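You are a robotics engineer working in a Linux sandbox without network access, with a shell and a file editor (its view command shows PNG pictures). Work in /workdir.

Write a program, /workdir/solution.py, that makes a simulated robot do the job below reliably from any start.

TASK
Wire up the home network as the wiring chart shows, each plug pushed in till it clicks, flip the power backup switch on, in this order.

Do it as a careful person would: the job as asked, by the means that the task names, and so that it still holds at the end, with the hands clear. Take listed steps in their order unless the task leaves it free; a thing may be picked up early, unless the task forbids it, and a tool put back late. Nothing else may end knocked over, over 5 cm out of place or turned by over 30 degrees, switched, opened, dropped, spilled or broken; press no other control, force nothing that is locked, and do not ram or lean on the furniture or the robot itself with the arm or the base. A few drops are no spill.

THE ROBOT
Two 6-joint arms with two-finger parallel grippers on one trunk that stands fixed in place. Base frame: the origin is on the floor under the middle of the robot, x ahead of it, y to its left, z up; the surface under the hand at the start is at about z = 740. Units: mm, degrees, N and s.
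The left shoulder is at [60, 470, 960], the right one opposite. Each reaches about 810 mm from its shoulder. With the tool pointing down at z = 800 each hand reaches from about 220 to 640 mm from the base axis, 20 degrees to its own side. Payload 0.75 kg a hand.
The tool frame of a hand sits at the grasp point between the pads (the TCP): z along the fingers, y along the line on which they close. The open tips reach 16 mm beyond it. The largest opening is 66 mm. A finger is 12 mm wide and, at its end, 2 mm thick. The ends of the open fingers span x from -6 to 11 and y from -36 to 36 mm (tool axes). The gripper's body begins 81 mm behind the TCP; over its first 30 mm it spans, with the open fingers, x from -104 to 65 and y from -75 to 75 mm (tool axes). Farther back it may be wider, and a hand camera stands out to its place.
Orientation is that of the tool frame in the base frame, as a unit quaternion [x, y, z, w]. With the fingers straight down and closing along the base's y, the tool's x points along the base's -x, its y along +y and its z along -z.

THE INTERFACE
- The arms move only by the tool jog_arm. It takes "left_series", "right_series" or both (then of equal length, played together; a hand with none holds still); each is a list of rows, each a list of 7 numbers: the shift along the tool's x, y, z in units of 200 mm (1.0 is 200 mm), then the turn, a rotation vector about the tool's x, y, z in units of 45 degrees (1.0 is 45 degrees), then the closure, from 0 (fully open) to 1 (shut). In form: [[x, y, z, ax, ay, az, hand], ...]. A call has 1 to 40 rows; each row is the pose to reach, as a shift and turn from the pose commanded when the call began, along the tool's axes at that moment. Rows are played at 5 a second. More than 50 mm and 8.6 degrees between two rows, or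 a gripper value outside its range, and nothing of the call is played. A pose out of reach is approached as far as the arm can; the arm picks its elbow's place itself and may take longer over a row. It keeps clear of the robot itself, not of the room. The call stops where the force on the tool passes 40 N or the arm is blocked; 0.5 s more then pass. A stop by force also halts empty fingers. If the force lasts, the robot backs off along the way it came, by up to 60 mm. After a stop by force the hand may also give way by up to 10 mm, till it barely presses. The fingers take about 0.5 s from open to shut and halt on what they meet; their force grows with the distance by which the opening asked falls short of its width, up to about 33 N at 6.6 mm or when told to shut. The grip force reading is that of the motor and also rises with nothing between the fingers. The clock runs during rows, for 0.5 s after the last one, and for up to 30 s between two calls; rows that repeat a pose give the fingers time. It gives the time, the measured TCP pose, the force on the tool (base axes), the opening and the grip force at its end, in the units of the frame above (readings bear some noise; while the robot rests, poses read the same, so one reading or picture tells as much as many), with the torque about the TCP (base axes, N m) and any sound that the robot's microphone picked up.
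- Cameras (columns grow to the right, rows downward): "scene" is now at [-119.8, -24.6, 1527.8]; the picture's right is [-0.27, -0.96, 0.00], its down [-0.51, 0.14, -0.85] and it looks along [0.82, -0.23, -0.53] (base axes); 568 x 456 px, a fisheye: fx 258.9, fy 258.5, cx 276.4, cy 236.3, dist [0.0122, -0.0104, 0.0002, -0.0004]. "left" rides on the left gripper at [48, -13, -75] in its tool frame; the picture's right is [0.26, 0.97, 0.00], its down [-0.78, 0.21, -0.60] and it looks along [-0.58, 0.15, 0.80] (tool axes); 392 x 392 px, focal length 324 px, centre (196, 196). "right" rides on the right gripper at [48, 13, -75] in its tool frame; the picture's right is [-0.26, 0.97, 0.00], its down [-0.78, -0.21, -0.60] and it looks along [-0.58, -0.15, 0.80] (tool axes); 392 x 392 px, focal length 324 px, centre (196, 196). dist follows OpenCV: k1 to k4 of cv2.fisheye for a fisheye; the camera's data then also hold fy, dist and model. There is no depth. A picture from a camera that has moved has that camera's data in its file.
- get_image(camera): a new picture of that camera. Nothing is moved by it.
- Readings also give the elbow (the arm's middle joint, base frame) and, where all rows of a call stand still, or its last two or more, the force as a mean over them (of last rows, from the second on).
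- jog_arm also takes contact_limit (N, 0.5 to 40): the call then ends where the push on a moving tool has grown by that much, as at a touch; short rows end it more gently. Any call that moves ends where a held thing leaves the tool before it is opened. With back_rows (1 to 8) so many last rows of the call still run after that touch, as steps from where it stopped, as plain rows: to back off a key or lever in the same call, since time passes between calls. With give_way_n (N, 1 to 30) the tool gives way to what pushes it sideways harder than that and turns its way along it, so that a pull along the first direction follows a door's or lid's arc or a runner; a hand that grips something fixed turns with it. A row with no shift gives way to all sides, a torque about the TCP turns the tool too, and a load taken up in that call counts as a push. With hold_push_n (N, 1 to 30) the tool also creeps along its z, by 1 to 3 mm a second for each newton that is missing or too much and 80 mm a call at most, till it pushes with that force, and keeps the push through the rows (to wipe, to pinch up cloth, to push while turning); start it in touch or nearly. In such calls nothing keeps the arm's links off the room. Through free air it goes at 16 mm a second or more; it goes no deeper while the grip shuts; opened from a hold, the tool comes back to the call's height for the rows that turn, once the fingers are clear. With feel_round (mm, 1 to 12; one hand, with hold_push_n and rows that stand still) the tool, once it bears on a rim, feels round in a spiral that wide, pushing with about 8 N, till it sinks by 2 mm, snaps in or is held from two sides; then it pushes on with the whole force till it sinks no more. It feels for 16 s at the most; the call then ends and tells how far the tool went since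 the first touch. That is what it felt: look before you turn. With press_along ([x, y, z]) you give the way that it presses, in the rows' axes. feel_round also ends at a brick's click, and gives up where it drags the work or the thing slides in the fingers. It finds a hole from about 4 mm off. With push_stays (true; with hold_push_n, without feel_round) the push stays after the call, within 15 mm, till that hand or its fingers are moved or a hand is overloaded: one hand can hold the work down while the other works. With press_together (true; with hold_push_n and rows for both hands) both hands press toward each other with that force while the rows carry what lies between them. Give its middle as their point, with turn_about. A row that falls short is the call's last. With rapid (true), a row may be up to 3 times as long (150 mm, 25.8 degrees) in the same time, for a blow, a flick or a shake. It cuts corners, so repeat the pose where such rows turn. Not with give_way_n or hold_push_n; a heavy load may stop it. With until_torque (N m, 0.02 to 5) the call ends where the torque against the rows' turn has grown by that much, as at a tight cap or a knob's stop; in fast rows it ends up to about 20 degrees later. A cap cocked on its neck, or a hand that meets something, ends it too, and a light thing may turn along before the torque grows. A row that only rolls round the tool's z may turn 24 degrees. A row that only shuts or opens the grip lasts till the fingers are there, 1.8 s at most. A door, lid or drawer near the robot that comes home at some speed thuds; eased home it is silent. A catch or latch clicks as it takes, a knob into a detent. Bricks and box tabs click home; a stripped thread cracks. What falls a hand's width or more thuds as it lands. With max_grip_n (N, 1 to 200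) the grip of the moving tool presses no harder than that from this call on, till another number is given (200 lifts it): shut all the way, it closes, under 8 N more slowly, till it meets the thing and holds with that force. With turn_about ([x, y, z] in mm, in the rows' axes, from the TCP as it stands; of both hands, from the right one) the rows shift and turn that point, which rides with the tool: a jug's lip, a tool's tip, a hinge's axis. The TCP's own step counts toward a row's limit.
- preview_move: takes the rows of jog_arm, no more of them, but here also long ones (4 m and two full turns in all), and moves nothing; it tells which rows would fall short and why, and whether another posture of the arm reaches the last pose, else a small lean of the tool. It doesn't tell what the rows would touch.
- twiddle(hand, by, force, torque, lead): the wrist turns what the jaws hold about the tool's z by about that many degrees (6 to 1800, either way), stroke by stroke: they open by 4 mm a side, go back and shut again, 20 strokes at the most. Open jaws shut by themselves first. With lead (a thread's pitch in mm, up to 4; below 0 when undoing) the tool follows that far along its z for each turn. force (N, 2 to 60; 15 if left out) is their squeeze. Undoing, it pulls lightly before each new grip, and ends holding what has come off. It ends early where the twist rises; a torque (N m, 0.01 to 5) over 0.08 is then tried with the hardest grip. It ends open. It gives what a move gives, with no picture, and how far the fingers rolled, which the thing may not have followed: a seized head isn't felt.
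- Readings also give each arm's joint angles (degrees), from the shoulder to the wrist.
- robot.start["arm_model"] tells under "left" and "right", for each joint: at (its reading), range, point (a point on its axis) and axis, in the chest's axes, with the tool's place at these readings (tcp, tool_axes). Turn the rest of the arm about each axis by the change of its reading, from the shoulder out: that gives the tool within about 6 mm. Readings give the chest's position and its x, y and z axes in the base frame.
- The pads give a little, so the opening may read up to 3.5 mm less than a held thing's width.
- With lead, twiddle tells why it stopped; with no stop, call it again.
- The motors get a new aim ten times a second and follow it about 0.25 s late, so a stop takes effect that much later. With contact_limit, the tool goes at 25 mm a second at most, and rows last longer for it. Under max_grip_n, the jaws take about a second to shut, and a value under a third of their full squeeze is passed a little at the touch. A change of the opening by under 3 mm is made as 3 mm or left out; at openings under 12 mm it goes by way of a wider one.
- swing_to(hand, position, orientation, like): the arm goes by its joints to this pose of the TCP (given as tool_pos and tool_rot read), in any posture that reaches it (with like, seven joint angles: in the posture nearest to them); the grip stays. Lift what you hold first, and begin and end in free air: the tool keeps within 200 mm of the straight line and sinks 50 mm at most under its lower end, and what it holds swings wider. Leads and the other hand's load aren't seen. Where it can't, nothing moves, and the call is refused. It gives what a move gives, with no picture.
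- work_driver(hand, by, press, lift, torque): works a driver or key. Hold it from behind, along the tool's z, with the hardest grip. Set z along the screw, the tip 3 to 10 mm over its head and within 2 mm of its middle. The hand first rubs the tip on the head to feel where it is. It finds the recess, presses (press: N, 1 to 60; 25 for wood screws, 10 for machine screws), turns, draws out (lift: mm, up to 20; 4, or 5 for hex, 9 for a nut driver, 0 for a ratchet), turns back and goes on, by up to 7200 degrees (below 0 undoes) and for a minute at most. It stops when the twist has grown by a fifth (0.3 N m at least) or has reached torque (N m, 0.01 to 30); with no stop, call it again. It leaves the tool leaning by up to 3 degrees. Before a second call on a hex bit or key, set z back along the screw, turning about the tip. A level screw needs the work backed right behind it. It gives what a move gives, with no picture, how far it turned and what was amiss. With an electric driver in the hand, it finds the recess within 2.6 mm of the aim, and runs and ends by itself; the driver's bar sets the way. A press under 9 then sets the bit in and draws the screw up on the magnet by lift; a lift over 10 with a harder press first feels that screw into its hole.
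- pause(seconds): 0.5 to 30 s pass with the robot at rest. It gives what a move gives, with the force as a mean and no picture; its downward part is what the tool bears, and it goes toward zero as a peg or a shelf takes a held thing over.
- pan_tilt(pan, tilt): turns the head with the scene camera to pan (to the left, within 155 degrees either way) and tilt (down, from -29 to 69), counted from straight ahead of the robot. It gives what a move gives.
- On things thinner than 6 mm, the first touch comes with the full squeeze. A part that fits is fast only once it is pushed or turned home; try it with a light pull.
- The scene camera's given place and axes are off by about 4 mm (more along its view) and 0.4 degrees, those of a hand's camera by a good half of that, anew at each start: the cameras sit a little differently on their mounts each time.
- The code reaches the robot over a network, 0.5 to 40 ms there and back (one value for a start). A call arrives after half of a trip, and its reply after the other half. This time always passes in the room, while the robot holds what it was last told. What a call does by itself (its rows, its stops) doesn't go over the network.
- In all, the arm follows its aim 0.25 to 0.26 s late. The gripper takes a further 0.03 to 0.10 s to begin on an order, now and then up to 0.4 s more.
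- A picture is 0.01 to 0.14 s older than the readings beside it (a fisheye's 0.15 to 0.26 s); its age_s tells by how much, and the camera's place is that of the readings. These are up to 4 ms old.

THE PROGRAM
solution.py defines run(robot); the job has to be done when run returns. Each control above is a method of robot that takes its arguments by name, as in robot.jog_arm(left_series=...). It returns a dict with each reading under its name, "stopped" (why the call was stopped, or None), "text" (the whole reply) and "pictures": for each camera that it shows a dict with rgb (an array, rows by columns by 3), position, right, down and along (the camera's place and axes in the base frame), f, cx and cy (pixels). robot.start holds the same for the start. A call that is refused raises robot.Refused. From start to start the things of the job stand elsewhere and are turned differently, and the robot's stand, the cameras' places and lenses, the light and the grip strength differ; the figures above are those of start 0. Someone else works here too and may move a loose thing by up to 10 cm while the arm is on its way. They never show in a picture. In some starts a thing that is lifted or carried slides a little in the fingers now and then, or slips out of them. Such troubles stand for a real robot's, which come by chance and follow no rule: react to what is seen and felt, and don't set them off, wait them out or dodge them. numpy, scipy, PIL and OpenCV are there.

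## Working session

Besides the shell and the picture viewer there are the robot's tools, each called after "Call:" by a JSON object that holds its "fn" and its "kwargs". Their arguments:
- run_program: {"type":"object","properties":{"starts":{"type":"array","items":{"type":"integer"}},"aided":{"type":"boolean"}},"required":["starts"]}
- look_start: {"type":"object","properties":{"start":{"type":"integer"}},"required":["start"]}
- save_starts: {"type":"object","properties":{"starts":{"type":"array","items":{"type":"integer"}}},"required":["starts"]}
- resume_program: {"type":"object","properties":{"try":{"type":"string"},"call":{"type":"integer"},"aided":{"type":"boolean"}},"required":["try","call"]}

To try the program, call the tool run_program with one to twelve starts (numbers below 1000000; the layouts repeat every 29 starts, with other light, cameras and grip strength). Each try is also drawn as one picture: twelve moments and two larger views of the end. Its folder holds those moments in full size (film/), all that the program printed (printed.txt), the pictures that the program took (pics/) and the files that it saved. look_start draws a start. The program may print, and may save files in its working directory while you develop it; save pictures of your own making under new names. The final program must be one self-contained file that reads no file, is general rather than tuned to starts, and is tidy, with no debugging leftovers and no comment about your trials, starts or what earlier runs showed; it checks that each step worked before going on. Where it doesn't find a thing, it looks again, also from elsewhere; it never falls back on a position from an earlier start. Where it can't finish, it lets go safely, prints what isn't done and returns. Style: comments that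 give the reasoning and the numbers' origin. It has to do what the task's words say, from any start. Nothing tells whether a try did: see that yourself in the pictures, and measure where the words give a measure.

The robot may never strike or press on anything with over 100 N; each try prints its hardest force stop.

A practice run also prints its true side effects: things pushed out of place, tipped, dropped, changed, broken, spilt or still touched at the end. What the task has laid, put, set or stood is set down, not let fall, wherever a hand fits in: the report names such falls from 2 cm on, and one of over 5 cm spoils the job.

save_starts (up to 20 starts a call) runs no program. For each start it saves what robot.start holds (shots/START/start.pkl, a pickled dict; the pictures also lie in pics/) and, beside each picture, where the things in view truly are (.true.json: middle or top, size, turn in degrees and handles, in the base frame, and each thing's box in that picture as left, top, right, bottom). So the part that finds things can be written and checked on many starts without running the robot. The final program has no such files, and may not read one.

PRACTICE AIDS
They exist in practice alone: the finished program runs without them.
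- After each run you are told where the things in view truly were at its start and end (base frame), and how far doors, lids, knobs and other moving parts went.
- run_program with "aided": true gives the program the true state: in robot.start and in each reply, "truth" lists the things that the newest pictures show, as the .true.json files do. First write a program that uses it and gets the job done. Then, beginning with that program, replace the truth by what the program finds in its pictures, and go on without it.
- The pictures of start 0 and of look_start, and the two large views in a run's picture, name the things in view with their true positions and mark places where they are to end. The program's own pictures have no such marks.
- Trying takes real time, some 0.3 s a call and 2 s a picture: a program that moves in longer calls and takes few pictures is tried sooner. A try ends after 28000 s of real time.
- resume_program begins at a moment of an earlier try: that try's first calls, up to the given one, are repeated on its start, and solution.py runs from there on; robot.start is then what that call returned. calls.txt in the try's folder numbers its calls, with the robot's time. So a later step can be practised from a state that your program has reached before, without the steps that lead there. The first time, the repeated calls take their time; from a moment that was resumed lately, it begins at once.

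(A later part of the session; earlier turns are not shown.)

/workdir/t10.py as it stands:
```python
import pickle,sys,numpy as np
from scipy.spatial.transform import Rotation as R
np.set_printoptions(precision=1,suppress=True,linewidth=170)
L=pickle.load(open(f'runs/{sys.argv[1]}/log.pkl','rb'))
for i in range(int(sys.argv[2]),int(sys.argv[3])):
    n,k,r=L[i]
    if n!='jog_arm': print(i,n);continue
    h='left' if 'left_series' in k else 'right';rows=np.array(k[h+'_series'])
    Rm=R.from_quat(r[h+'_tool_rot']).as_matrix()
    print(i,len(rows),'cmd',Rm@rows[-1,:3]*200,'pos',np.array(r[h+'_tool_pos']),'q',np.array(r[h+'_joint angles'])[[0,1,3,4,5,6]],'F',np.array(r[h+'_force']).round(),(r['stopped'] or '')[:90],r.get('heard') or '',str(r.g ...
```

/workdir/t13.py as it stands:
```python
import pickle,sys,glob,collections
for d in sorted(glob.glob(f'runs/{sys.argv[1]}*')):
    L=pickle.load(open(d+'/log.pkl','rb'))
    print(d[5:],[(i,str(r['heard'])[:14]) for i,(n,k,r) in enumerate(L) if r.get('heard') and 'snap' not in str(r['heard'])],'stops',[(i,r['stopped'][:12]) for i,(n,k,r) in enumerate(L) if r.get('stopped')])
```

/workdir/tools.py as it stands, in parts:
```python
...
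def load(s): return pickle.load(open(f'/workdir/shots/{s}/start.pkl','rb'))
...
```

```bash
cd /workdir; sed -n 481,960p src/p5_job.py
```

```text
        return socket, 12 * crossing + 3 * bool(self.caught(plug, socket))

    def liftable(self, colour):
        """Whether a lead may be lifted out: it is loose, and it doesn't matter how its plugs land."""
        return not keyed(colour) and len(self.open_sockets(colour)) == 2

    def plan_grasp(self, plug, socket, arms=None):
        """The cheapest grasp of a loose plug, or None."""
        boxes = obstacles(self.seated)
        ways = [(*way, socket) for way in self.inserters(plug.colour, socket)]
        ways += [(2 + abs(pitch - 26) / 100, arm, pitch, None) for arm in self.arms
                 for pitch in (26, 34, 42, 10, 0, -15)]
        # Right under a seated plug's cable, the fingers would push on that and loosen the plug.
        risk = 4 * any(plug.pose[0, 3] > -85 and abs(plug.pose[1, 3] - SOCKET_Y[taken]) < 22
                       for taken in self.seated)
        options = [(risk + cost + effort, arm, aim if low < CABLE else None, (pitch, along, low, room))
                   for cost, along, low, room in finger_places(plug)
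                   for effort, arm, pitch, aim in ways if arm in (arms or self.arms)]
        for cost, arm, aim, how in sorted(options, key=lambda option: option[0]):
            tool, opening = tool_at(plug, *how)
            if (arm.stretch(tool) < WRIST_REACH and not collides(tool, opening, boxes)
                    and arm.reaches(tool) and arm.reaches(pose((0, 0, 30)) @ tool, WRIST_REACH + 5)):
                return Grasp(cost, arm, tool, opening, aim)
        return None

    def choose(self, colour, close):
        """The end of a lead to take next, its socket and its grasp; None for what there isn't."""
        choices = [(100, None, None, None)]
        for plug in self.sighted(colour):
            socket, cost = self.socket_for(plug)
            grasp = self.plan_grasp(plug, socket)
            # A plug in the close view needs no second look.
            cost += (grasp.cost if grasp else 50) - .6 * (plug.view is close)
            choices.append((cost, plug, socket, grasp))
        return min(choices, key=lambda choice: choice[0])[1:]

    # ---- taking and laying down

    def take(self, plug, socket, grasp):
        """Grips a plug that has just been looked at, and lifts it.  Returns the grasp used."""
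        arm, colour = grasp.arm, plug.colour
        # The view from above gave the plug's place.  One from the side tells its tilt, which has
        # to be right within 3 degrees or the nose jams, and one from behind its roll.
        views = [plug.view]
        yaws = sorted(heading(plug.pose) + np.array([-65, 65]),
                      key=lambda yaw: abs(wrapped(yaw - arm.bearing(grasp.tool))))
        if self.face(plug.pose[:3, 3], 200, yaws, [arm], 0):
            views.append(self.observe())
        self.hover(arm, grasp.tool, 28)
        views.append(self.observe())
        lying, agreement = max((fit_lying(colour, views, plug.pose, 8, roll) for roll in (-15, 15)),
                               key=lambda fit: fit[1])
        if agreement < .7:
            raise Setback('the plug is no longer where it was')
        grasp = self.plan_grasp(plug._replace(pose=lying), socket, [arm])
        if grasp is None:
            raise Setback('the plug lies so that the hand can\'t take it')
        self.come_down(grasp, shape_of(colour).height)
        self.seize(colour, lying, socket)
        # The nose is first drawn out from under whatever it might hook on its way up.
        if (plug.covered[ALONG > 0].any() or lying[0, 3] > -70
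                or on_plan(widened(self.finished(), 15), apply(lying, (22, 0, 0))[:2])[0]):
            arm.move(pose(turn(z=heading(lying)) @ (-25, 0, 6)) @ arm.tool, step=8)
        arm.move(pose((0, 0, 45)) @ arm.tool, step=12)
        return grasp

    def hover(self, arm, tool, height):
        """Brings a hand over a pose.  It comes shut, so no raised cable gets between the fingers."""
        self.use(arm)
        arm.grip(2)
        arm.travel(pose((0, 0, height)) @ tool, 90)

    def come_down(self, grasp, height):
        """Opens the fingers just over the top of a thing, and lowers them beside it."""
        arm, up = grasp.arm, np.cross(grasp.tool[:3, 1], np.cross((0, 0, 1), grasp.tool[:3, 1]))
        arm.move(pose(up * (height + 5)) @ grasp.tool)
        arm.nudge(difference(pose(up * (height + 2.5)) @ grasp.tool, arm.tool))
        arm.grip(grasp.opening)
        arm.nudge(difference(pose(up * (height - 1)) @ grasp.tool, arm.tool))
        free = arm.support
        for above in np.linspace(height - 1, 0, 4)[1:]:
            if arm.support < free + 8:
                arm.nudge(difference(pose(up * above) @ grasp.tool, arm.tool) * [.5, .5, 1, .5, .5, .5])
        for _ in range(3):              # fingers that bear on the table can't shut
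            if arm.support > free + 8:
                arm.nudge(np.r_[up, 0, 0, 0])
        arm.lag = np.clip(arm.lag, -SLACK, SLACK)

    def seize(self, colour, plug, socket):
        arm = self.active
        arm.grip(0)
        # The pads give by about 1 mm.  A wider grip has caught a cable as well.
        if not -2.5 < arm.opening - shape_of(colour).width < 1:
            raise Setback(f'the fingers closed to {arm.opening:.1f} mm on the plug')
        # The fingers have centred the plug and turned it into their plane.
        seen = inverse(arm.tool) @ plug
        tilt = np.degrees(np.arctan2(-seen[2, 0], seen[0, 0]))
        gripped = pose(seen[:3, 3] * [1, 0, 1], turn(y=tilt))
        self.held = Held(colour, gripped, gripped, socket, plug)

    def holding(self):
        return self.held and self.active.opening > shape_of(self.held.colour).width - 3.5

    def check_grip(self):
        """Measures the held plug anew, and makes sure that it still sits as it was gripped."""
        arm, colour, gripped = self.active, self.held.colour, self.held.gripped
        if not self.holding():
            raise Setback('the plug slipped out of the fingers')
        view = self.observe()
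        plug, agreement = fit_held(colour, view, arm.tool @ gripped)
        if agreement < .75:
            plug, agreement = fit_held(colour, view, arm.tool @ gripped, 5)
        self.held = self.held._replace(pose=inverse(arm.tool) @ plug)
        slip = difference(self.held.pose, gripped)
        if agreement < .6 or np.linalg.norm(slip[:3]) > 4 or np.linalg.norm(slip[3:]) > 8:
            raise Setback('the plug has shifted in the fingers')

    def free_spot(self):
        """A clear place where the held plug can be laid, and taken again for its socket.

        A cable that is bent or pushed together throws its plug about, so the plug is swung round
        the lead's middle, about 170 mm behind where it lay.
        """
        arm, (colour, held, _, socket, plug) = self.active, self.held
        grip = inverse(held)
        mess = cv2.blur(self.clutter(colour), (39, 61)) + 2 * cv2.blur(self.clutter(colour), (23, 41))
        ways = self.inserters(colour, socket)
        ways = [way for way in ways if way[0] < ways[0][0] + .3]
        bend = apply(plug, (-170, 0, 0))
        fixed = [anchor[1] for anchor in self.anchors(colour)]
        spots = []
        for x, y in lattice(np.arange(-280, -75, 10), np.arange(-400, 400, 8), [0])[:, :2].astype(int):
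            natural = np.degrees(np.arctan2(y - bend[1], x - bend[0]))
            cost = (20 * mess[x - PLAN[0, 0, 0], y - PLAN[0, 0, 1]] + abs(x + 130) / 300
                    + (abs(y - plug[1, 3]) + abs(y - SOCKET_Y[socket])) / 300
                    + abs(np.hypot(x - bend[0], y - bend[1]) - 170) / (60 if fixed else 200)
                    + sum(2 * ramp(np.hypot(x, y - end), 190, 130) for end in fixed))
            spots += [(cost + abs(off) / (40 if fixed else 200), (x, y), natural + off)
                      for off in (-40, -20, 0, 20, 40)]
        for _, place, yaw in sorted(spots):
            spot = pose((*place, shape_of(colour).height / 2), turn(z=yaw))
            if (arm.stretch(spot @ grip) < WRIST_REACH and any(
                    other.stretch(spot @ hold(colour, pitch)) < WRIST_REACH - 20 for _, other, pitch in ways)
                    and arm.reaches(spot @ grip)):
                return spot
        return pose((-230, self.middle + 30 * arm.side, shape_of(colour).height / 2))

    def lay_down(self, spot):
        arm = self.active
        tool = spot @ inverse(self.held.pose)
        tool = pose((0, 0, max(0, .8 - lowest_tip(tool, 0)))) @ tool
        arm.travel(pose((0, 0, 20)) @ tool, 80)
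        arm.move(pose((0, 0, 5)) @ tool, step=6)
        arm.move(tool, step=3)
        self.let_go()

    def let_go(self):
        """Opens the fingers and rises; if a cable holds them back, it tries to slip it off."""
        arm, self.held = self.active, None
        for opening, aside in ((arm.opening + 12, 0), (45, 0), (14, 20), (14, -40)):
            arm.grip(opening)
            try:
                if aside:
                    arm.move(pose((0, aside, 0)) @ arm.tool, step=8)
                arm.move(pose((-8, 0, 50)) @ arm.tool, step=12)
                return
            except Setback:
                continue
        raise Setback(f'the {arm.hand} hand is caught')

    # ---- plugging in

    def push(self, offset):
        """One try at the socket with the tip set off by (y, z).  Returns how it ended, and where."""
        arm, (colour, held, _, socket, _) = self.active, self.held
        nose = shape_of(colour).nose
        tip = held @ pose((BODY / 2 + nose, 0, 0))
        mouth = np.array([0, SOCKET_Y[socket], SOCKET_Z])
        goal = pose(mouth + (0, *offset))
        # Once all joints have taken up their slack in a run-up, small steps stay within 0.5 mm.
        arm.move(pose((-24, 0, 0)) @ goal @ inverse(tip))
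        slack = []
        for _ in range(20):
            off = difference(arm.tool @ tip, goal)
            if off[0] > (-2.2 if np.hypot(*off[1:3]) < .9 else -1):
                break
            if not arm.nudge(np.r_[3.5 if off[0] < -8 else 1.5 if off[0] < -2.2 else .6, -.4 * off[1:]]):
                return 'blocked', None
            slack.append(arm.lag)
        if np.hypot(*off[1:3]) > 1.3 or len(slack) < 3:
            return 'blocked', None
        slack, force, landed = np.mean(slack[-3:], 0), 0.0, None
        clicks = arm.heard.count('snap')
        # A nose that has gone in askew jams, and is freed by rocking the plug about its tip.
        tilt, tilts = 0, [2, 4, 6, 3, 0, -2, -4, -6, -3, 0]
        for _ in range(50):
            before = (arm.tool @ tip)[:3, 3]
            # Outside, the tip is steered to the goal; inside, the socket guides it.
            aside = (goal[:3, 3] - before) * [0, .5, .5] * (before[0] < 1.2)
            target = pose(before + aside + (1.2, 0, 0), turn(y=tilt)) @ inverse(tip)
            going = arm.press(target, slack, (force, 0, 0), before)
            now = (arm.tool @ tip)[:3, 3] - mouth
            if landed is None and now[0] > -.3:
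                landed = now[1:]
            if arm.heard.count('snap') > clicks:
                if going:               # a last push, to be sure that it is all the way in
                    arm.press(pose((.6, 0, 0)) @ arm.tool, slack, (min(force, 12), 0, 0), before)
                break
            # On a device's front the tip gives by under 1 mm; with 11 N it is 4 mm into a socket.
            if not going or not tilts or (now[0] < 2.4 and force > 11):
                break
            if force > 19 and now[0] - before[0] < .5:
                tilt = tilts.pop(0)
            # The arm's spring is about 2.6 N per mm: what the step fell short is asked as force.
            # Sockets take up to 19 N, and with the joints' friction 40 N stop the arm.
            force = np.clip(force + 2.6 * (1.2 - (now[0] - before[0])), 0, 21)
        arm.aim(arm.angles)
        clicked = arm.heard.count('snap') > clicks and now[0] > nose - 7
        return 'home' if clicked else 'missed' if now[0] < 2.4 else 'stuck', now[1:] if landed is None else landed

    def back_off(self):
        arm = self.active
        arm.move(pose((-8, 0, 0)) @ arm.tool, step=2)
        away = -BODY / 2 - shape_of(self.held.colour).nose - 42 - (arm.tool @ self.held.pose)[0, 3]
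        arm.move(pose((away, 0, 0)) @ arm.tool, step=6)

    def plug_in(self):
        """Pushes the held plug home.  After a miss the likeliest place left is tried next."""
        arm, colour, socket = self.active, self.held.colour, self.held.socket
        places = lattice(np.arange(-5, 5.1, .25), np.arange(-6, 6.1, .25), [0])[:, :2]
        belief = (1 + (places ** 2 / [1.0, 1.7]).sum(1) / 3) ** -2.5

        def catches(landed):            # a socket's funnel takes a tip that is 1.5 mm off
            return ramp(np.abs(places - landed).max(1), 2.0, 1.0)

        offset, endings = np.zeros(2), Counter()
        while endings.total() < 9 and endings['stuck'] < 2 and endings['missed'] < 5:
            self.check_grip()
            tool = home(socket) @ inverse(self.held.pose)
            if not arm.reaches(tool, 600) or collides(tool, arm.opening, obstacles([]), -1):
                raise Setback('the plug has tipped in the fingers')
            ending, landed = self.push(offset)
            if ending == 'home':
                self.seated[socket] = colour
                self.let_go()
                return
            endings[ending] += 1
            if ending != 'blocked':
                belief = belief * (1 - (.9 if ending == 'missed' else .3) * catches(landed))
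                offset = max(places[::7], key=lambda place: belief @ catches(place))
            self.back_off()
        raise Setback('the plug would not go in')

    def handle(self, plug, socket, grasp):
        """Takes a plug and plugs it in or lays it down, then looks where its lead has got to.

        Tells whether all went as planned.
        """
        arm, colour, went_well = grasp.arm, plug.colour, True
        places = [other.pose[:2, 3] for other in self.sighted(colour) if other is not plug]
        try:
            grasp = self.take(plug, socket, grasp)
            if self.liftable(colour):
                places.insert(0, self.lift_out())
            if grasp.socket:
                before = pose((-shape_of(colour).nose - 42, 0, 0)) @ home(socket)
                arm.travel(before @ inverse(self.held.pose), 90)
                self.plug_in()
        except Setback as setback:
            print(f'{colour} plug: {setback}')
            went_well = False
        self.forget(colour)
        if socket not in self.seated:
            places[:0] = self.put_down() + [plug.pose[:2, 3]]
        # An end that is dragged follows the other one.
        between = (plug.pose[1, 3] + SOCKET_Y[socket]) / 2
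        self.search(colour, places + [(-130, between), (-220, plug.pose[1, 3])])
        return went_well

    def put_down(self):
        """Empties the working hand and lifts it.  Returns the place of a plug that it let go."""
        arm = self.active
        if self.holding():
            spot = self.free_spot()
            try:
                self.lay_down(spot)
                return [spot[:2, 3]]
            except Setback as setback:  # then it goes down right where it is
                print(f'Setback: {setback}')
                arm.move(pose((0, 0, min(0, 3 - lowest_tip(arm.tool, 0)))) @ arm.tool, step=6)
        places = [arm.tool[:2, 3]] if self.held else []
        if self.held or arm.tool[2, 3] < 60:
            self.let_go()
        return places

    def look_closely(self, plug, arm):
        """Things move, so a plug is taken only after a close look.  Returns that View."""
        view = self.look(plug.pose[:3, 3], 190, [heading(plug.pose)], [arm])
        self.loose = [other for other in self.loose if other is not plug]
        found = any(np.linalg.norm((new.pose - plug.pose)[:2, 3]) < 25 for new in self.sighted(plug.colour))
        body = apply(plug.pose, lattice(np.arange(-12, 13, 2), np.arange(-4, 5, 2), [0]))
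        if view and not found and view.at(view.lead[plug.colour], body[None]).mean() > .25:
            # It is still there, but something hangs over it.
            self.loose.append(plug._replace(view=view, covered=np.ones(len(ALONG), bool)))
        return view

    def wire(self, colour):
        """Works on one lead till both its ends are in, or till it seems no use."""
        sweeps, tugs, swings, mishaps, drags_tried, close = 0, 0, 0, 0, Counter(), None
        for _ in range(30):
            if not self.open_sockets(colour) or sweeps > 2 or self.popped():
                return
            plug, socket, grasp = self.choose(colour, close)
            if grasp and plug.view is not close:
                close = self.look_closely(plug, grasp.arm)
                continue
            ready = self.liftable(colour) and grasp and grasp.cost < 5 and mishaps < 2
            if not ready and self.make_room(colour, drags_tried, mishaps):
                continue
            if plug is None and self.anchors(colour) and swings < sweeps:
                swings += 1
                if self.swing(colour):
                    continue
            if plug and not ready and tugs < 3 and (
                    grasp is None or grasp.cost > 8 or mishaps > 1 or self.caught(plug, socket)):
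                tugs, mishaps = tugs + 1, 0
                if self.tug(plug, socket):
                    continue
            if grasp:
                mishaps += not self.handle(plug, socket, grasp)
            else:
                self.sweep(colour, (0, -40, 40)[sweeps])
                sweeps += 1

    # ---- checking

    def popped(self):
        return any('pop' in arm.heard for arm in self.arms)

    def inspect(self):
        """Looks at every plug in its socket; one that has come out has to be plugged in again.

        Returns how far (mm) each of the others seems to have been drawn out.
        """
        for arm in self.arms:
            arm.heard = ''
        view, gaps = None, {}
        for socket in sorted(self.seated, key=lambda socket: -self.active.side * SOCKET_Y[socket]):
            colour, fits = self.seated[socket], []
            for yaw in (None, 0, 35, -35):      # at first, the last picture may do
                place = home(socket)[:3, 3] - (0, 40 * self.active.side, 0)
                if yaw is not None and self.face(place, 190, [yaw]):
                    view = self.observe(sockets_too=True)
                if view and view.shows(home(socket)):
                    fits.append(fit_seated(colour, view, home(socket)))
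                # Plugs that are home agree by 0.8 (black ones) to 1, and seem up to 0.7 mm out.
                clear = [gap for gap, agreement in fits if agreement > .7]
                gap, agreement = max(fits, key=lambda fit: fit[1], default=(0, 0))
                if agreement > .85 and np.median(clear) < .75:
                    break
            if agreement < .5:
                del self.seated[socket]
            else:
                gaps[socket] = max(0, np.median(clear or gap))
        return gaps

    def press_home(self, socket, gap):
        """Grips a plug in its socket and presses it in; one that hangs loose is plugged in anew."""
        colour = self.seated[socket]
        _, arm, pitch = self.inserters(colour, socket)[0]
        shape, plug = shape_of(colour), pose((-gap, 0, 0)) @ home(socket)
        grasp = Grasp(0, arm, plug @ hold(colour, pitch), shape.width + 10 + gap, socket)
        self.hover(arm, grasp.tool, 40)
        self.come_down(grasp, shape.height)
        self.seize(colour, plug, socket)
        clicks = arm.heard.count('snap')
        slack = SLACK * np.sign(arm.readings_for(pose((3, 0, 0)) @ arm.tool, arm.angles) - arm.angles)
        for force in (5, 10, 14, 16) + (19, 21, 21) * int(gap > 1.5):
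            if not arm.press(pose((.6, 0, 0)) @ arm.tool, slack, (force, 0, 0), plug[:3, 3]):
                break
        arm.aim(arm.angles)
        # A socket's catch holds over the last 4 mm; from farther out the plug has to click again.
        if gap > 3 and arm.heard.count('snap') == clicks:
            del self.seated[socket]
            self.back_off()
            self.plug_in()
        else:
            self.let_go()

    def wire_all(self):
        """Wires lead after lead, and inspects the sockets after any pop and at the end.

        A jerk on a cable can draw its plug out by 3 mm without a sound, and pictures tell that only
        within 1.5 mm.  So when all are in, each plug is pressed home once more.
        """
        self.survey()
        tries, gaps = Counter(), None
        for _ in range(100):
            todo = [colour for colour in CHART if self.open_sockets(colour) and tries[colour] < 3]
            due = [socket for socket, gap in (gaps or {}).items()
                   if (gap > 2 or not todo) and tries[socket] < 4]
            try:
                if self.popped() or (gaps is None and not todo):
                    gaps = self.inspect()
                elif due:
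                    socket = min(due, key=lambda socket: -self.active.side * SOCKET_Y[socket])
                    tries[socket] += 1
                    self.press_home(socket, gaps.pop(socket))
                elif todo:
                    tries[todo[0]] += 1
                    gaps = None
                    self.wire(todo[0])
                else:
                    return
            except TROUBLES as setback:
                print(f'Setback: {setback}')
                self.put_down()

    # ---- the switch

    def switch_is_on(self):
        """Tells by the red mark, which rises by 3 mm; seen from a low angle that shifts it."""
        arm = self.active
        if not self.face(MARK_ON, 170, [0], [arm], 20):
            raise Setback('the switch can\'t be looked at')
        rgb = arm.picture()
        arm.orient(rgb, arm.unhidden())
        pixels = project(arm.camera, lattice(np.arange(58, 74, .25), np.arange(154, 166, .25), [75]))
        colours = sample(rgb.astype(np.float32), pixels[None])[0] + 8
        red = np.log(colours[:, 0] / colours[:, 1])
        weight = np.clip(red - (np.median(red) + red.max()) / 2, 0, None) + 1e-9
        off, on = np.linalg.norm(project(arm.camera, [MARK_OFF, MARK_ON]) - weight @ pixels / weight.sum(), axis=1)
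        return on < off

    def flip_switch(self):
        """Presses the rocker's near end down with the shut fingertips, mm by mm, till it clicks."""
        arm = self.arms[0]
        self.use(arm)
        # Pitched like this, the tips touch with one corner and the hand stays off the chart.
        tool = tool_pose((0, 0, 0), 0, 25)
        tool = pose(ROCKER - apply(tool, FINGER[2])) @ tool
        self.switch_is_on()             # its picture lets the arm learn this posture
        for _ in range(3):
            arm.travel(pose((0, 0, 25)) @ tool)
            arm.grip(0)
            arm.move(pose((0, 0, 9)) @ tool, step=6)
            arm.nudge(difference(pose((0, 0, 6)) @ tool, arm.tool))
            clicks = arm.heard.count('click')
            for _ in range(12):         # 6 mm of way, then at most 15 N on the arm's spring
                step = difference(tool, arm.tool) / 2
                if not arm.nudge(np.r_[step[:2], -1, step[3:]]) or arm.heard.count('click') > clicks:
                    break
            arm.move(pose((0, 0, 30)) @ arm.tool, step=8)
            self.switched = self.switch_is_on()
            if self.switched:
                return

    def withdraw(self):
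        """Lays down whatever is held and takes the working hand away from the table."""
        if self.active:
            self.put_down()
            self.park(self.active)


def run(robot):
    job = Job(robot)
    try:
        job.prepare()
        job.wire_all()
        if len(job.seated) == 2 * len(CHART):   # the power comes on only when all is wired
            job.flip_switch()
    except TROUBLES as setback:
        print(f'Stopped: {setback}')
    try:
        job.withdraw()
    except TROUBLES as setback:
        print(f'The hand could not be withdrawn: {setback}')
    undone = [f'{colour} lead to {device} {label}' for colour in CHART
              for device, label in job.open_sockets(colour)] + ['power backup switch'] * (not job.switched)
    print('Not done: ' + ', '.join(undone) if undone else 'All leads are plugged in and the switch is on.')
```

```bash
cd /workdir; ls runs | tail -14; python t13.py 036 | head -60; python t10.py 036_start7 195 216
```

```text
035_start8
035_start9
036_start0
036_start1
036_start10
036_start12
036_start13
036_start15
036_start2
036_start3
036_start4
036_start5
036_start6
036_start7
036_start0 [(1029, 'click')] stops []
036_start1 [(1033, 'click')] stops []
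036_start10 [(1141, 'click')] stops [(503, 'stopped in r')]
036_start12 [(1065, 'click')] stops []
036_start13 [(1114, 'click')] stops []
036_start15 [(1078, 'click')] stops []
036_start2 [(1085, 'click')] stops []
036_start3 [(845, 'pop'), (1271, 'click')] stops []
036_start4 [(1119, 'click')] stops []
036_start5 [(1038, 'click')] stops []
036_start6 [(1012, 'click')] stops []
036_start7 [(210, 'thud'), (1116, 'click')] stops []
195 get_image
196 3 cmd [0. 0. 0.] pos [347.6 235.4 842. ] q [ 39.8  15.4 114.3  -1.3  49.3  27.1] F [-2.  1.  1.]   
197 18 cmd [27.3 46.7  9. ] pos [399.8 234.7 828.4] q [ 45.5  25.6 104.3 -28.   55.8 113.6] F [-4.  4.  1.]   
198 4 cmd [ -0.5  -2.2 -43.2] pos [401.9 230.6 787.8] q [ 45.7  31.  104.8 -30.4  49.9 117.8] F [ 2. -1.  2.]   
199 get_image
200 3 cmd [  0.1  -1.6 -10.4] pos [400.8 229.8 776.7] q [ 46.6  32.8 104.8 -33.1  49.5 121.5] F [ 1. -0.  3.]   
201 3 cmd [-1.   1.5 -3.3] pos [399.4 231.1 772.8] q [ 46.6  33.3 104.8 -33.   49.5 121.5] F [-2.  2.  3.]   
202 3 cmd [0. 0. 0.] pos [398.6 231.4 771.6] q [ 46.6  33.5 104.7 -32.8  49.6 121.2] F [-3.  4.  2.]   
203 3 cmd [ 1.2 -0.1 -1.8] pos [400.3 231.2 771.9] q [ 46.6  33.6 104.7 -33.3  49.3 121.9] F [-1.  1.  3.]   
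204 3 cmd [-0.3  0.1 -5.6] pos [400.1 231.4 765.4] q [ 46.6  34.5 104.7 -33.7  48.6 122.6] F [-1.  1.  3.]   
205 3 cmd [-0.2 -0.1 -2.5] pos [399.8 231.9 762.7] q [ 46.6  34.8 104.7 -33.8  48.5 122.8] F [-2.  2.  3.]   
206 3 cmd [-0.1 -0.3 -3.3] pos [398.6 231.5 759.1] q [ 46.6  35.3 104.7 -33.6  48.1 122.4] F [-3.  2.  3.]   
207 3 cmd [0. 0. 0.] pos [398.7 231.5 758.7] q [ 46.6  35.3 104.6 -33.7  48.1 122.4] F [-3.  3.  3.]   
208 6 cmd [ 2.9 -2.9 58. ] pos [397.7 231.8 801.3] q [ 46.6  29.5 104.6 -30.8  53.3 118.3] F [ 1. -1. -5.]   
209 2 cmd [-0.   0.   8.7] pos [397.5 232.4 809.6] q [ 46.6  28.4 104.5 -30.4  54.4 117.6] F [ 1. -1. -5.]   
210 16 cmd [  1.5  11.7 304.7] pos [ 381.5  239.6 1114.3] q [ 43.6  -4.3  87.7 -16.2  79.8  44.4] F [-1.  1. -4.]  thud 
211 18 cmd [ 92.3 119.7   0. ] pos [ 303.8  368.6 1115.7] q [  8.6 -26.8 108.   18.6  86.2 -60.2] F [ 6. -2.  3.]   
212 pause
213 21 cmd [ 141.7 -227.9 -311. ] pos [410.6 116.8 815.7] q [ 43.2  29.1 100.2   9.8  31.3 -24.6] F [-5.  5.  1.]   
214 3 cmd [ 2.2 -2.1 30.8] pos [409.5 117.4 827.2] q [ 43.2  27.6 100.1   9.4  33.  -24.3] F [-0.  1. -5.]   
215 16 cmd [  3.3  74.3 -15.9] pos [479.8 146.1 833.3] q [ 43.5  33.7  88.4 -23.2  43.   58.7] F [-7.  6.  1.]   
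```

```bash
cd /workdir; cat j1.py; cat dev.py; cat t34.py; ls runs/036_start7 runs/036_start7/film
```

```text
import sys
def ypr(P): return Rotation.from_matrix(P[:3,:3]).as_euler('ZYX',degrees=True).round().astype(int)
Base=Job
FILM=False
ONLY=tuple(CHART)
class Job(Base):
    def __init__(s,r): Base.__init__(s,r);s.out=open('trace.txt','w')
    def say(s,*a): print(f"[{len(s.robot.log)-1}]",*a,file=s.out,flush=True)
    def err(s,col,P):
        r=[r for n,k,r in s.robot.log if n=='get_image'][-1];c=apply(P,((shape_of(col).nose-10)/2,0,0))
        T=[t for t in r.get('truth',[]) if t['name'].startswith(col) and t['name'].endswith('plug') and np.linalg.norm(t['centre']-ORIGIN-c)<25]
        if not T: return None
        t=min(T,key=lambda t:np.linalg.norm(t['centre']-ORIGIN-c));return np.r_[turn(z=-heading(P))@(c-(t['centre']-ORIGIN)),ypr(P)[1]-(90-t['tilt'])].round(1)
    def observe(s,*a,**k):
        v=Base.observe(s,*a,**k);a=s.active;r=s.robot.log[-1][2]
        s.robot.notes.append(dict(call=len(s.robot.log)-1,tag=sys._getframe(1).f_code.co_name,hand=a.hand,rgb=r['pictures'][a.hand]['rgb'],camera=a.camera,tool=a.tool,mount=a.mount,free=v.known,opening=a.opening,truth=r.get('truth'),origin=ORIGIN,held=s.held and tuple(s.held),seated=dict(s.seated)))
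        return v
    def plan_grasp(s,plug,k,arms=None):
        g=Base.plan_grasp(s,plug,k,arms)
        if arms: s.say('  lies',ypr(plug.pose),'err',s.err(plug.colour,plug.pose),g and (g.socket,round(g.opening)))
        return g
    def found(s): s.say('  found',[(p.colour[:3],*p.pose[:2,3].round().astype(int).tolist()) for p in s.loose])
    def survey(s): s.say('SWEEP 0');Base.survey(s);s.found()
    def sweep(s,col,c): s.say('SWEEP',col,c);Base.sweep(s,col,c);s.found()
    def draw_out(s,col,avoid):
        s.plan=None;n=len(s.robot.log)
        try: r=Base.draw_out(s,col,avoid)
        except Setback as e: s.say('DRAG',col,'SETBACK',e);raise
        if r: s.say(f'DRAG {col} from call {n}',s.plan[0].hand,'off' if avoid.any() else '',[(*T[:2,3].round().astype(int).tolist(),round(s.plan[0].yaw(T))) for T in (s.plan[1][0],s.plan[1][1],s.plan[1][-1])],'->',[(*p.pose[:2,3].round().astype(int).tolist(),round(heading(p.pose))) for p in s.sighted(col)])
        return r
    def drag(s,*a):
        try: return Base.drag(s,*a)
        except Setback as e: s.say('DRAG  SETBACK',e);raise
    def pull(s,col,pulls):
        n=len(s.robot.log);s.plan=None;was=[(*p.pose[:2,3].round().astype(int).tolist(),round(heading(p.pose))) for p in s.sighted(col)];r=Base.pull(s,col,pulls)
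        s.say(f'DRAG {pulls.__name__} {col} from call {n}',was,s.plan and [T[:2,3].round().astype(int).tolist() for T in s.plan[1]],'->',[(*p.pose[:2,3].round().astype(int).tolist(),round(heading(p.pose))) for p in s.sighted(col)]);return r
    def plan_pull(s,*a): s.plan=Base.plan_pull(s,*a);return s.plan
    def lift_out(s):
        a=s.active;M=a.move;n=[]
        def move(T,*k,**kw):
            M(T,*k,**kw);P=T@s.held[1]
            n.append((*P[:2,3].round().astype(int).tolist(),*ypr(P)[:2].tolist()))
            if FILM and P[2,3]>70: cv2.imwrite(f'lift_{len(s.robot.log):04}.png',s.robot.get_image(camera='scene')['pictures']['scene']['rgb'][...,::-1])
        a.move=move
        try: r=Base.lift_out(s)
        finally: del a.move
        s.say('  lay LIFT',*n[-2:],r.round());return r
    def wire(s,c):
        if c in ONLY: Base.wire(s,c)
    def plan_drag(s,*a): s.plan=Base.plan_drag(s,*a);return s.plan
    def take(s,plug,k,g):
        s.say('TAKE',plug.colour,plug.pose[:2,3].round(),f'yaw {heading(plug.pose):.0f} cost {g.cost:.1f} x{s.socket_for(plug)[1]:.1f} {g.arm.hand} p{np.degrees(np.arccos(-g.tool[2,2])):.0f}',g.socket and SOCKET_Y[g.socket],'room',plug.room.min(1),'cov',plug.covered.sum(),'end',3-len(s.open_sockets(plug.colour)))
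        try: return Base.take(s,plug,k,g)
        except Setback as e: s.say('  SETBACK',e);raise
    def check_grip(s):
        try: Base.check_grip(s)
        finally:
            if s.holding(): s.say(f'  held w{s.active.opening:.1f} d',difference(inverse(s.held.gripped)@s.held[1],pose())[[0,1,2,4,5]].round(1),'err',s.err(s.held[0],s.active.tool@s.held[1]))
    def plug_in(s):
        try: return Base.plug_in(s)
        except Setback as e: s.say('  SETBACK',e);raise
    def push(s,*a):
        a0=s.active;P=a0.press;log=[]
        def press(t,sl,f,p): log.append((f[0],ypr(t@s.held[1])[1]));return P(t,sl,f,p)
        a0.press=press
        try: r=Base.push(s,*a)
        finally: del a0.press
        s.say('  push',r[0],a[0],r[1] if r[1] is None else r[1].round(1),f"x {(s.active.tool@s.held[1])[0,3]+14:.1f}",*( [f'F{max(log)[0]:.0f}',f'tilt{log[-1][1]}'] if log else []));return r
    def lay_down(s,spot):
        s.say('  lay',spot[:2,3],round(heading(spot)));return Base.lay_down(s,spot)
    def inspect(s):
        global fit_seated
        F=fit_seated;log=[]
        def f(c,v,p):
            r=F(c,v,p);log.append(f'{c[:2]}{-r[0]:.1f}/{r[1]:.2f}');return r
        fit_seated=f;pop=s.popped()
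        try: return Base.inspect(s)
        finally: fit_seated=F;s.say('CHECK','pop' if pop else '',*log,len(s.seated))
    def press_home(s,k,gap):
        n=len(s.robot.log);col=s.seated[k];L=s.let_go;S=s.seize;x=[]
        def seize(*a): S(*a);x.append(s.active.tool);x.append(s.active.heard)
        def let_go():
            if x: s.say(f'  PRESS {col} {SOCKET_Y[k]} from {n} gap {gap:.1f} w{s.active.opening:.1f} moved',difference(s.active.tool,x[0]).round(1),repr(s.active.heard[len(x[1]):]))
            L()
        s.seize,s.let_go=seize,let_go
        try: Base.press_home(s,k,gap)
        except Setback as e: s.say('  SETBACK press',col,e);raise
        finally: del s.seize,s.let_go
    def switch_is_on(s):
        r=Base.switch_is_on(s);s.say('SWITCH',r,s.active.heard[-20:]);return r
run=wrap(run)

import pickle, time, traceback
np.set_printoptions(precision=2,suppress=True,linewidth=170)
class Spy:
    def __init__(s,robot): s._r=robot; s.start=robot.start; s.Refused=robot.Refused; s.log=[('start',{},robot.start)]; s.notes=[]
    def __getattr__(s,n):
        f=getattr(s._r,n)
        def g(**k):
            r=f(**k); s.log.append((n,k,r)); return r
        return g
    def dump(s): pickle.dump(s.log,open('log.pkl','wb')); pickle.dump(s.notes,open('notes.pkl','wb'))
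def wrap(fn):
    def run(robot):
        spy=Spy(robot)
        try: fn(spy)
        except Exception: print(traceback.format_exc()[-900:])
        finally: spy.dump()
    return run
import os
START=int(os.getcwd().split('start')[-1]) if 'start' in os.getcwd() else 0
YOFFS={2:-100,3:-50,11:100,12:50,14:-100,17:-50,19:100}
ORIGIN=np.array([548,85+YOFFS.get(START%29,0),740.])
# final true state of all plugs near sockets, from the last sighting in the log
import pickle,sys,glob,numpy as np,core as C
YOFFS={2:-100,3:-50,11:100,12:50,14:-100,19:100}
for d in sorted(glob.glob(f'runs/{sys.argv[1]}_start*'),key=lambda d:int(d.split('start')[-1])):
    S=int(d.split('start')[-1]);O=np.array([548,85+YOFFS.get(S%29,0),740.])
    log=pickle.load(open(d+'/log.pkl','rb'));last={}
    for i,(n,k,r) in enumerate(log):
        for t in r.get('truth',[]) or []:
            if t['name'].endswith('plug'):
                c=t['centre']-O;col=t['name'].split()[0]
                for s in C.CHART[col][1:]:
                    if abs(c[1]-C.SOCKET_Y[s])<6 and c[0]>-35 and c[2]>30: last[col,s]=(i,c,t.get('tilt'))
    print(S,' '.join(f"{col[:2]}{last[col,s][1][0]-(C.shape_of(col).nose-10)/2+14:+.1f}/{last[col,s][2]:.0f}" if (col,s) in last else col[:2]+'--' for col in C.CHART for s in C.CHART[col][1:]))
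runs/036_start7:
calls.txt
film
film.png
log.pkl
notes.pkl
pics
printed.txt
solution.py
trace.txt

runs/036_start7/film:
00_0s.png
01_47s.png
02_101s.png
03_160s.png
04_250s.png
05_389s.png
06_597s.png
07_742s.png
08_916s.png
09_1132s.png
10_1393s.png
11_1625s.png
```

```bash
cd /workdir; cat runs/036_start7/printed.txt | head -40; head -30 runs/036_start7/trace.txt; cat t9.py; python - <<'E'
import pickle,numpy as np
np.set_printoptions(precision=0,suppress=True)
log=pickle.load(open('runs/036_start7/log.pkl','rb'))
O=np.array([548,85,740.])
for i in range(180,330):
    n,k,r=log[i]
    if n=='get_image':
        print(i,[(t['name'][:3],*(t['centre']-O).round().astype(int).tolist()) for t in r.get('truth',[]) if t['name'].endswith('plug') and t['name'][:3] in('bla','ora','yel')])
E
```

```text
All leads are plugged in and the switch is on.
[48] SWEEP 0
[74]   found [('pur', -188, -336), ('pur', -190, -399), ('blu', -31, -258), ('blu', -29, -195), ('gre', -114, -147), ('ora', -129, -22), ('ora', -135, 41), ('gre', -76, -98), ('yel', -78, 138), ('yel', -48, 193), ('bla', -146, 158), ('bla', -164, 248)]
[78] TAKE yellow [-77. 138.] yaw -28 cost 0.0 x0.0 left p23 22 room [14 14] cov 0 end 1
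[85]   lies [-28   1   0] err [0.2 0.3 1.1 1. ] (('router', 'WAN'), 30)
[98]   held w13.2 d [-0.2  0.1 -0.3 -1.2  0.5] err [-0.5  0.3  0.9  3. ]
[129]   push home [0. 0.] [-0.2 -0.2] x -0.2 F21 tilt1
[138] TAKE yellow [-26. 198.] yaw 3 cost 0.0 x0.0 left p23 304 room [14 14] cov 0 end 2
[145]   lies [ 3 -1  0] err [-0.3  0.   1.  -1. ] (('modem', 'LAN'), 30)
[159]   held w13.2 d [0.1 0.1 0.1 1.3 0.5] err [0.5 0.5 0.7 0. ]
[185]   push home [0. 0.] [ 1.4 -0.4] x 0.6 F14 tilt0
[192] TAKE black [-146.  155.] yaw 52 cost 0.0 x0.7 left p22 66 room [ 5 14] cov 0 end 1
[199]   lies [52 -2  4] err [ 0.9  1.1  0.4 -2. ] (('router', '12V'), 27)
[213]   lay LIFT (-243, 281, -70, 0) (-130, 27, -60, 0) [-200  256]
[217]   held w10.5 d [ 0.5  0.   0.6 -1.   1.1] err [-0.  -0.   1.6  7. ]
[244]   push home [0. 0.] [0.1 0.2] x 0.1 F21 tilt3
[253] TAKE black [-156.  262.] yaw 65 cost 0.0 x0.0 left p22 135 room [14 14] cov 0 end 2
[260]   lies [65 -1  5] err [ 0.8  0.1  0.7 -1. ] (('power backup', '12V'), 28)
[273]   held w10.5 d [0.2 0.1 0.1 0.9 0.9] err [ 0.  -0.4  0.4  0. ]
[298]   push home [0. 0.] [ 0.7 -0.8] x 0.3 F15 tilt0
[305] TAKE orange [-135.   41.] yaw 4 cost 0.0 x0.8 left p22 256 room [14 14] cov 0 end 1
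[312]   lies [5 1 1] err [-0.6 -0.1  0.6  1. ] (('modem', '9V'), 28)
[326]   lay LIFT (-243, 41, 70, 0) (-130, 295, 60, 0) [-200   66]
[329]   held w10.5 d [-0.   0.  -0.  -1.2  0.8] err [ 0.9 -0.3  1.   3. ]
[354]   push home [0. 0.] [ 0.2 -0.4] x 0.3 F16 tilt0
[363] TAKE orange [-174.   77.] yaw -69 cost 0.2 x0.0 left p22 185 room [ 8 14] cov 0 end 2
[370]   lies [-69   3   3] err [-0.3 -0.5  1.2  3. ] (('power backup', '9V'), 26)
[384]   held w10.5 d [ 1.1  0.   1.2 -1.4  0.9] err [0.  0.1 1.3 1. ]
[407]   push home [0. 0.] [ 0.2 -0.3] x -0.3 F16 tilt0
[414] TAKE blue [ -29. -196.] yaw -3 cost 2.0 x0.0 right p26 None room [14 14] cov 0 end 1
[422]   lies [-3 -1 -3] err [-0.4  0.2  2.  -1. ] (None, 30)
from t6 import *
def draw(n,scale=1.3,truth=True):
    im=cv2.resize(n['rgb'],None,fx=scale,fy=scale,interpolation=cv2.INTER_CUBIC)
    im=(255*(im/255.)**.6).astype(np.uint8)
    def hull(colour,T,c):
        for part in C.solids(colour):
            p=(C.project(n['camera'],C.apply(T,part))+.5)*scale-.5
            if np.abs(p).max()<3000: cv2.polylines(im,[np.round(cv2.convexHull(p.astype(np.float32))[:,0]*4).astype(np.int32)],True,c,1,cv2.LINE_AA,2)
    if n['held']:
        hull(n['held'][0],n['tool']@n['held'][1],(0,255,0))
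        if truth:
            for t in n['truth'] or []:
                if t['name'].startswith(n['held'][0]) and t['name'].endswith('plug'): hull(n['held'][0],tpose(t,n['origin']),(255,0,0))
    cv2.putText(im,f"{n['call']} {n['tag']} {n['hand']}",(3,14),0,.5,(255,255,0),1)
    return im
if __name__=='__main__':
    N=notes(sys.argv[1]);calls=[int(a) for a in sys.argv[2:]]
    save('a',grid([draw(min(N,key=lambda n:abs(n['call']-c))) for c in calls],3))
192 [('bla', -157, 170, 6), ('bla', -146, 153, 6)]
195 [('yel', -12, 304, 40), ('yel', -12, 22, 40), ('bla', -157, 170, 6), ('bla', -146, 153, 6)]
199 [('bla', -157, 170, 6), ('bla', -146, 153, 6)]
217 [('bla', -63, 65, 42)]
250 [('yel', -14, 303, 40), ('bla', -157, 260, 6)]
253 [('bla', -157, 260, 6)]
256 [('yel', -14, 303, 40), ('bla', -157, 260, 6)]
260 [('bla', -157, 260, 6)]
273 [('bla', -64, 134, 41), ('bla', -15, 66, 39)]
305 [('yel', -15, 24, 40), ('ora', -135, 41, 6), ('ora', -129, -22, 6), ('bla', -15, 135, 39), ('bla', -15, 66, 39)]
308 [('yel', -15, 24, 40), ('ora', -135, 41, 6), ('ora', -129, -22, 6), ('bla', -15, 66, 39)]
312 [('ora', -135, 41, 6), ('ora', -129, -22, 6), ('bla', -15, 66, 39)]
329 [('ora', -66, 255, 40)]
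```

```bash
cd /workdir; cp -r src src_036; for f in src/p*.py; do awk -v f=$f 'length>100{print f":"FNR": "length}' $f; done | wc -l; for f in src/p*.py; do awk -v f=$(basename $f) 'length>100{print f":"FNR":"$0}' $f; done; which pyflakes flake8 pylint black 2>/dev/null; python -c "import pyflakes" 
```

```text
49
p1_row.py:69:    ink = cv2.GaussianBlur(np.pad(cv2.resize(ink, size, interpolation=cv2.INTER_AREA), 4), (0, 0), .8)
p1_row.py:282:            _, score, _, at = cv2.minMaxLoc(cv2.matchTemplate(picture, drawing, cv2.TM_CCOEFF_NORMED))
p2_arm.py:46:            [[.255 * s, .967, 0], [-.7756, .204 * s, -.5975], [-.5775, .153 * s, .802]])).as_matrix())
p2_arm.py:143:        if all(angles[4] + self.offsets[4] > 4 and self.within_limits(angles) for angles in path[1:]):
p2_arm.py:177:        spread = np.linalg.inv(fix.information + 1e-4 * np.eye(6)) + np.diag(np.repeat([.4, .1], 3) ** 2)
p2_arm.py:195:        """Finds the camera's place on the hand from the dark fingers in (picture, opening) pairs."""
p3_plugs.py:91:                      * ramp(hue, high + 6, high - 6) for colour, (low, high, full) in TINTS.items()}
p3_plugs.py:157:        pixels = self.near_body(np.argwhere(self.usable(colour)[::2, ::2])[:, ::-1] * 2, colour, plug, 3)
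p3_plugs.py:177:        pattern = np.vstack([lattice(xs, ys, [weight / len(xs) / len(ys)]) for xs, ys, weight in zones])
p3_plugs.py:191:            if agreement > .7 and all(np.linalg.norm(apply(inverse(other) @ plug, spine) / [17, 7, 99],
p3_plugs.py:244:    """Fits a loose plug.  Its cable may hold it tilted by about `lean`, and rolled by twice that."""
p3_plugs.py:266:    fill(front, project(view.camera, apply(plug, [(7, -25, 0), (7, 25, 0), (50, 25, 0), (50, -25, 0)])))
p3_plugs.py:272:    # The fit finds only a pose near its start.  The plug is taken to be out only if that fits better.
p4_plan.py:84:    pinned = covered[ALONG < -8].any() and covered[ALONG > 8].any()     # it can't slip out either way
p4_plan.py:103:    opening = shape.width * np.cos(rest) + (shape.height - 2 * shape.rounding) * np.sin(rest) + room.sum()
p4_plan.py:106:    return pose(frame[:3, 2] / frame[2, 2] * max(0, low - lowest_tip(tool, opening))) @ tool, opening
p4_plan.py:113:# A Drag holds the bend's places, how far the U has turned at each, and how far it is pushed together.
p4_plan.py:120:    return sample(image.astype(np.float32), (np.atleast_2d(places) - PLAN[0, 0])[None, :, ::-1], outside)[0]
p4_plan.py:161:        places = np.vstack([np.linspace(bend, corner, 8)[:-1], np.linspace(corner, (x, corner[1] + aside), 25)])
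p5_job.py:86:        return View(rgb, arm.camera, arm.unhidden() if sockets_too else known, sockets_too or bool(self.held))
p5_job.py:152:            away = cv2.distanceTransform(np.uint8((self.traces[colour] < .5) & ~socket), cv2.DIST_L2, 3)
p5_job.py:158:                unseen &= widened(hidden, 30) | (np.linalg.norm(PLAN - view.camera[:2, 3], axis=-1) > 300)
p5_job.py:169:        mask = cv2.morphologyEx((self.traces[colour] > .5).astype(np.uint8), cv2.MORPH_OPEN, np.ones((2, 2)))
p5_job.py:176:        loops = [under_loop(name) for name in CHART if name != colour and not self.open_sockets(name)]
p5_job.py:184:        return np.mean(plugs if len(plugs) == 2 else course[course[:, 0] > course[:, 0].max() - 50], 0)
p5_job.py:236:            tool = tool_pose((*plugs.mean(0), 20), np.degrees(np.arctan2(pointing[1], pointing[0])), pitch)
p5_job.py:241:                    + 2.5 * on_plan(crowding, pulled, 1).mean() + max(0, np.linalg.norm(way) - 270) / 60
p5_job.py:247:            sweeping = np.mean([on_plan(others, dragged(course[::8], drag, k)).mean() for k in range(11, 32, 4)])
p5_job.py:253:        return [drag for cost, drag in sorted(options, key=lambda option: option[0])[:25] if cost < as_it_lies]
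p5_job.py:268:                    self.pinch_pose(arm, yaw + drag.turns[k], pitch, drag.places[k], (0, 10, 20, 30))
p5_job.py:366:                 + 3 * ramp(places[:, 0], -90, -40) + 9 * (on_plan(self.traces[plug.colour], places) < .5)
p5_job.py:484:        """Whether a lead may be lifted out: it is loose, and it doesn't matter how its plugs land."""
p5_job.py:496:        options = [(risk + cost + effort, arm, aim if low < CABLE else None, (pitch, along, low, room))
p5_job.py:502:                    and arm.reaches(tool) and arm.reaches(pose((0, 0, 30)) @ tool, WRIST_REACH + 5)):
p5_job.py:548:        """Brings a hand over a pose.  It comes shut, so no raised cable gets between the fingers."""
p5_job.py:563:                arm.nudge(difference(pose(up * above) @ grasp.tool, arm.tool) * [.5, .5, 1, .5, .5, .5])
p5_job.py:606:        mess = cv2.blur(self.clutter(colour), (39, 61)) + 2 * cv2.blur(self.clutter(colour), (23, 41))
p5_job.py:612:        for x, y in lattice(np.arange(-280, -75, 10), np.arange(-400, 400, 8), [0])[:, :2].astype(int):
p5_job.py:623:                    other.stretch(spot @ hold(colour, pitch)) < WRIST_REACH - 20 for _, other, pitch in ways)
p5_job.py:654:        """One try at the socket with the tip set off by (y, z).  Returns how it ended, and where."""
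p5_job.py:667:            if not arm.nudge(np.r_[3.5 if off[0] < -8 else 1.5 if off[0] < -2.2 else .6, -.4 * off[1:]]):
p5_job.py:699:        return 'home' if clicked else 'missed' if now[0] < 2.4 else 'stuck', now[1:] if landed is None else landed
p5_job.py:780:        found = any(np.linalg.norm((new.pose - plug.pose)[:2, 3]) < 25 for new in self.sighted(plug.colour))
p5_job.py:857:        slack = SLACK * np.sign(arm.readings_for(pose((3, 0, 0)) @ arm.tool, arm.angles) - arm.angles)
p5_job.py:908:        pixels = project(arm.camera, lattice(np.arange(58, 74, .25), np.arange(154, 166, .25), [75]))
p5_job.py:912:        off, on = np.linalg.norm(project(arm.camera, [MARK_OFF, MARK_ON]) - weight @ pixels / weight.sum(), axis=1)
p5_job.py:931:                if not arm.nudge(np.r_[step[:2], -1, step[3:]]) or arm.heard.count('click') > clicks:
p5_job.py:959:              for device, label in job.open_sockets(colour)] + ['power backup switch'] * (not job.switched)
p5_job.py:960:    print('Not done: ' + ', '.join(undone) if undone else 'All leads are plugged in and the switch is on.')Traceback (most recent call last):
  File "<string>", line 1, in <module>
    import pyflakes
ModuleNotFoundError: No module named 'pyflakes'
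```

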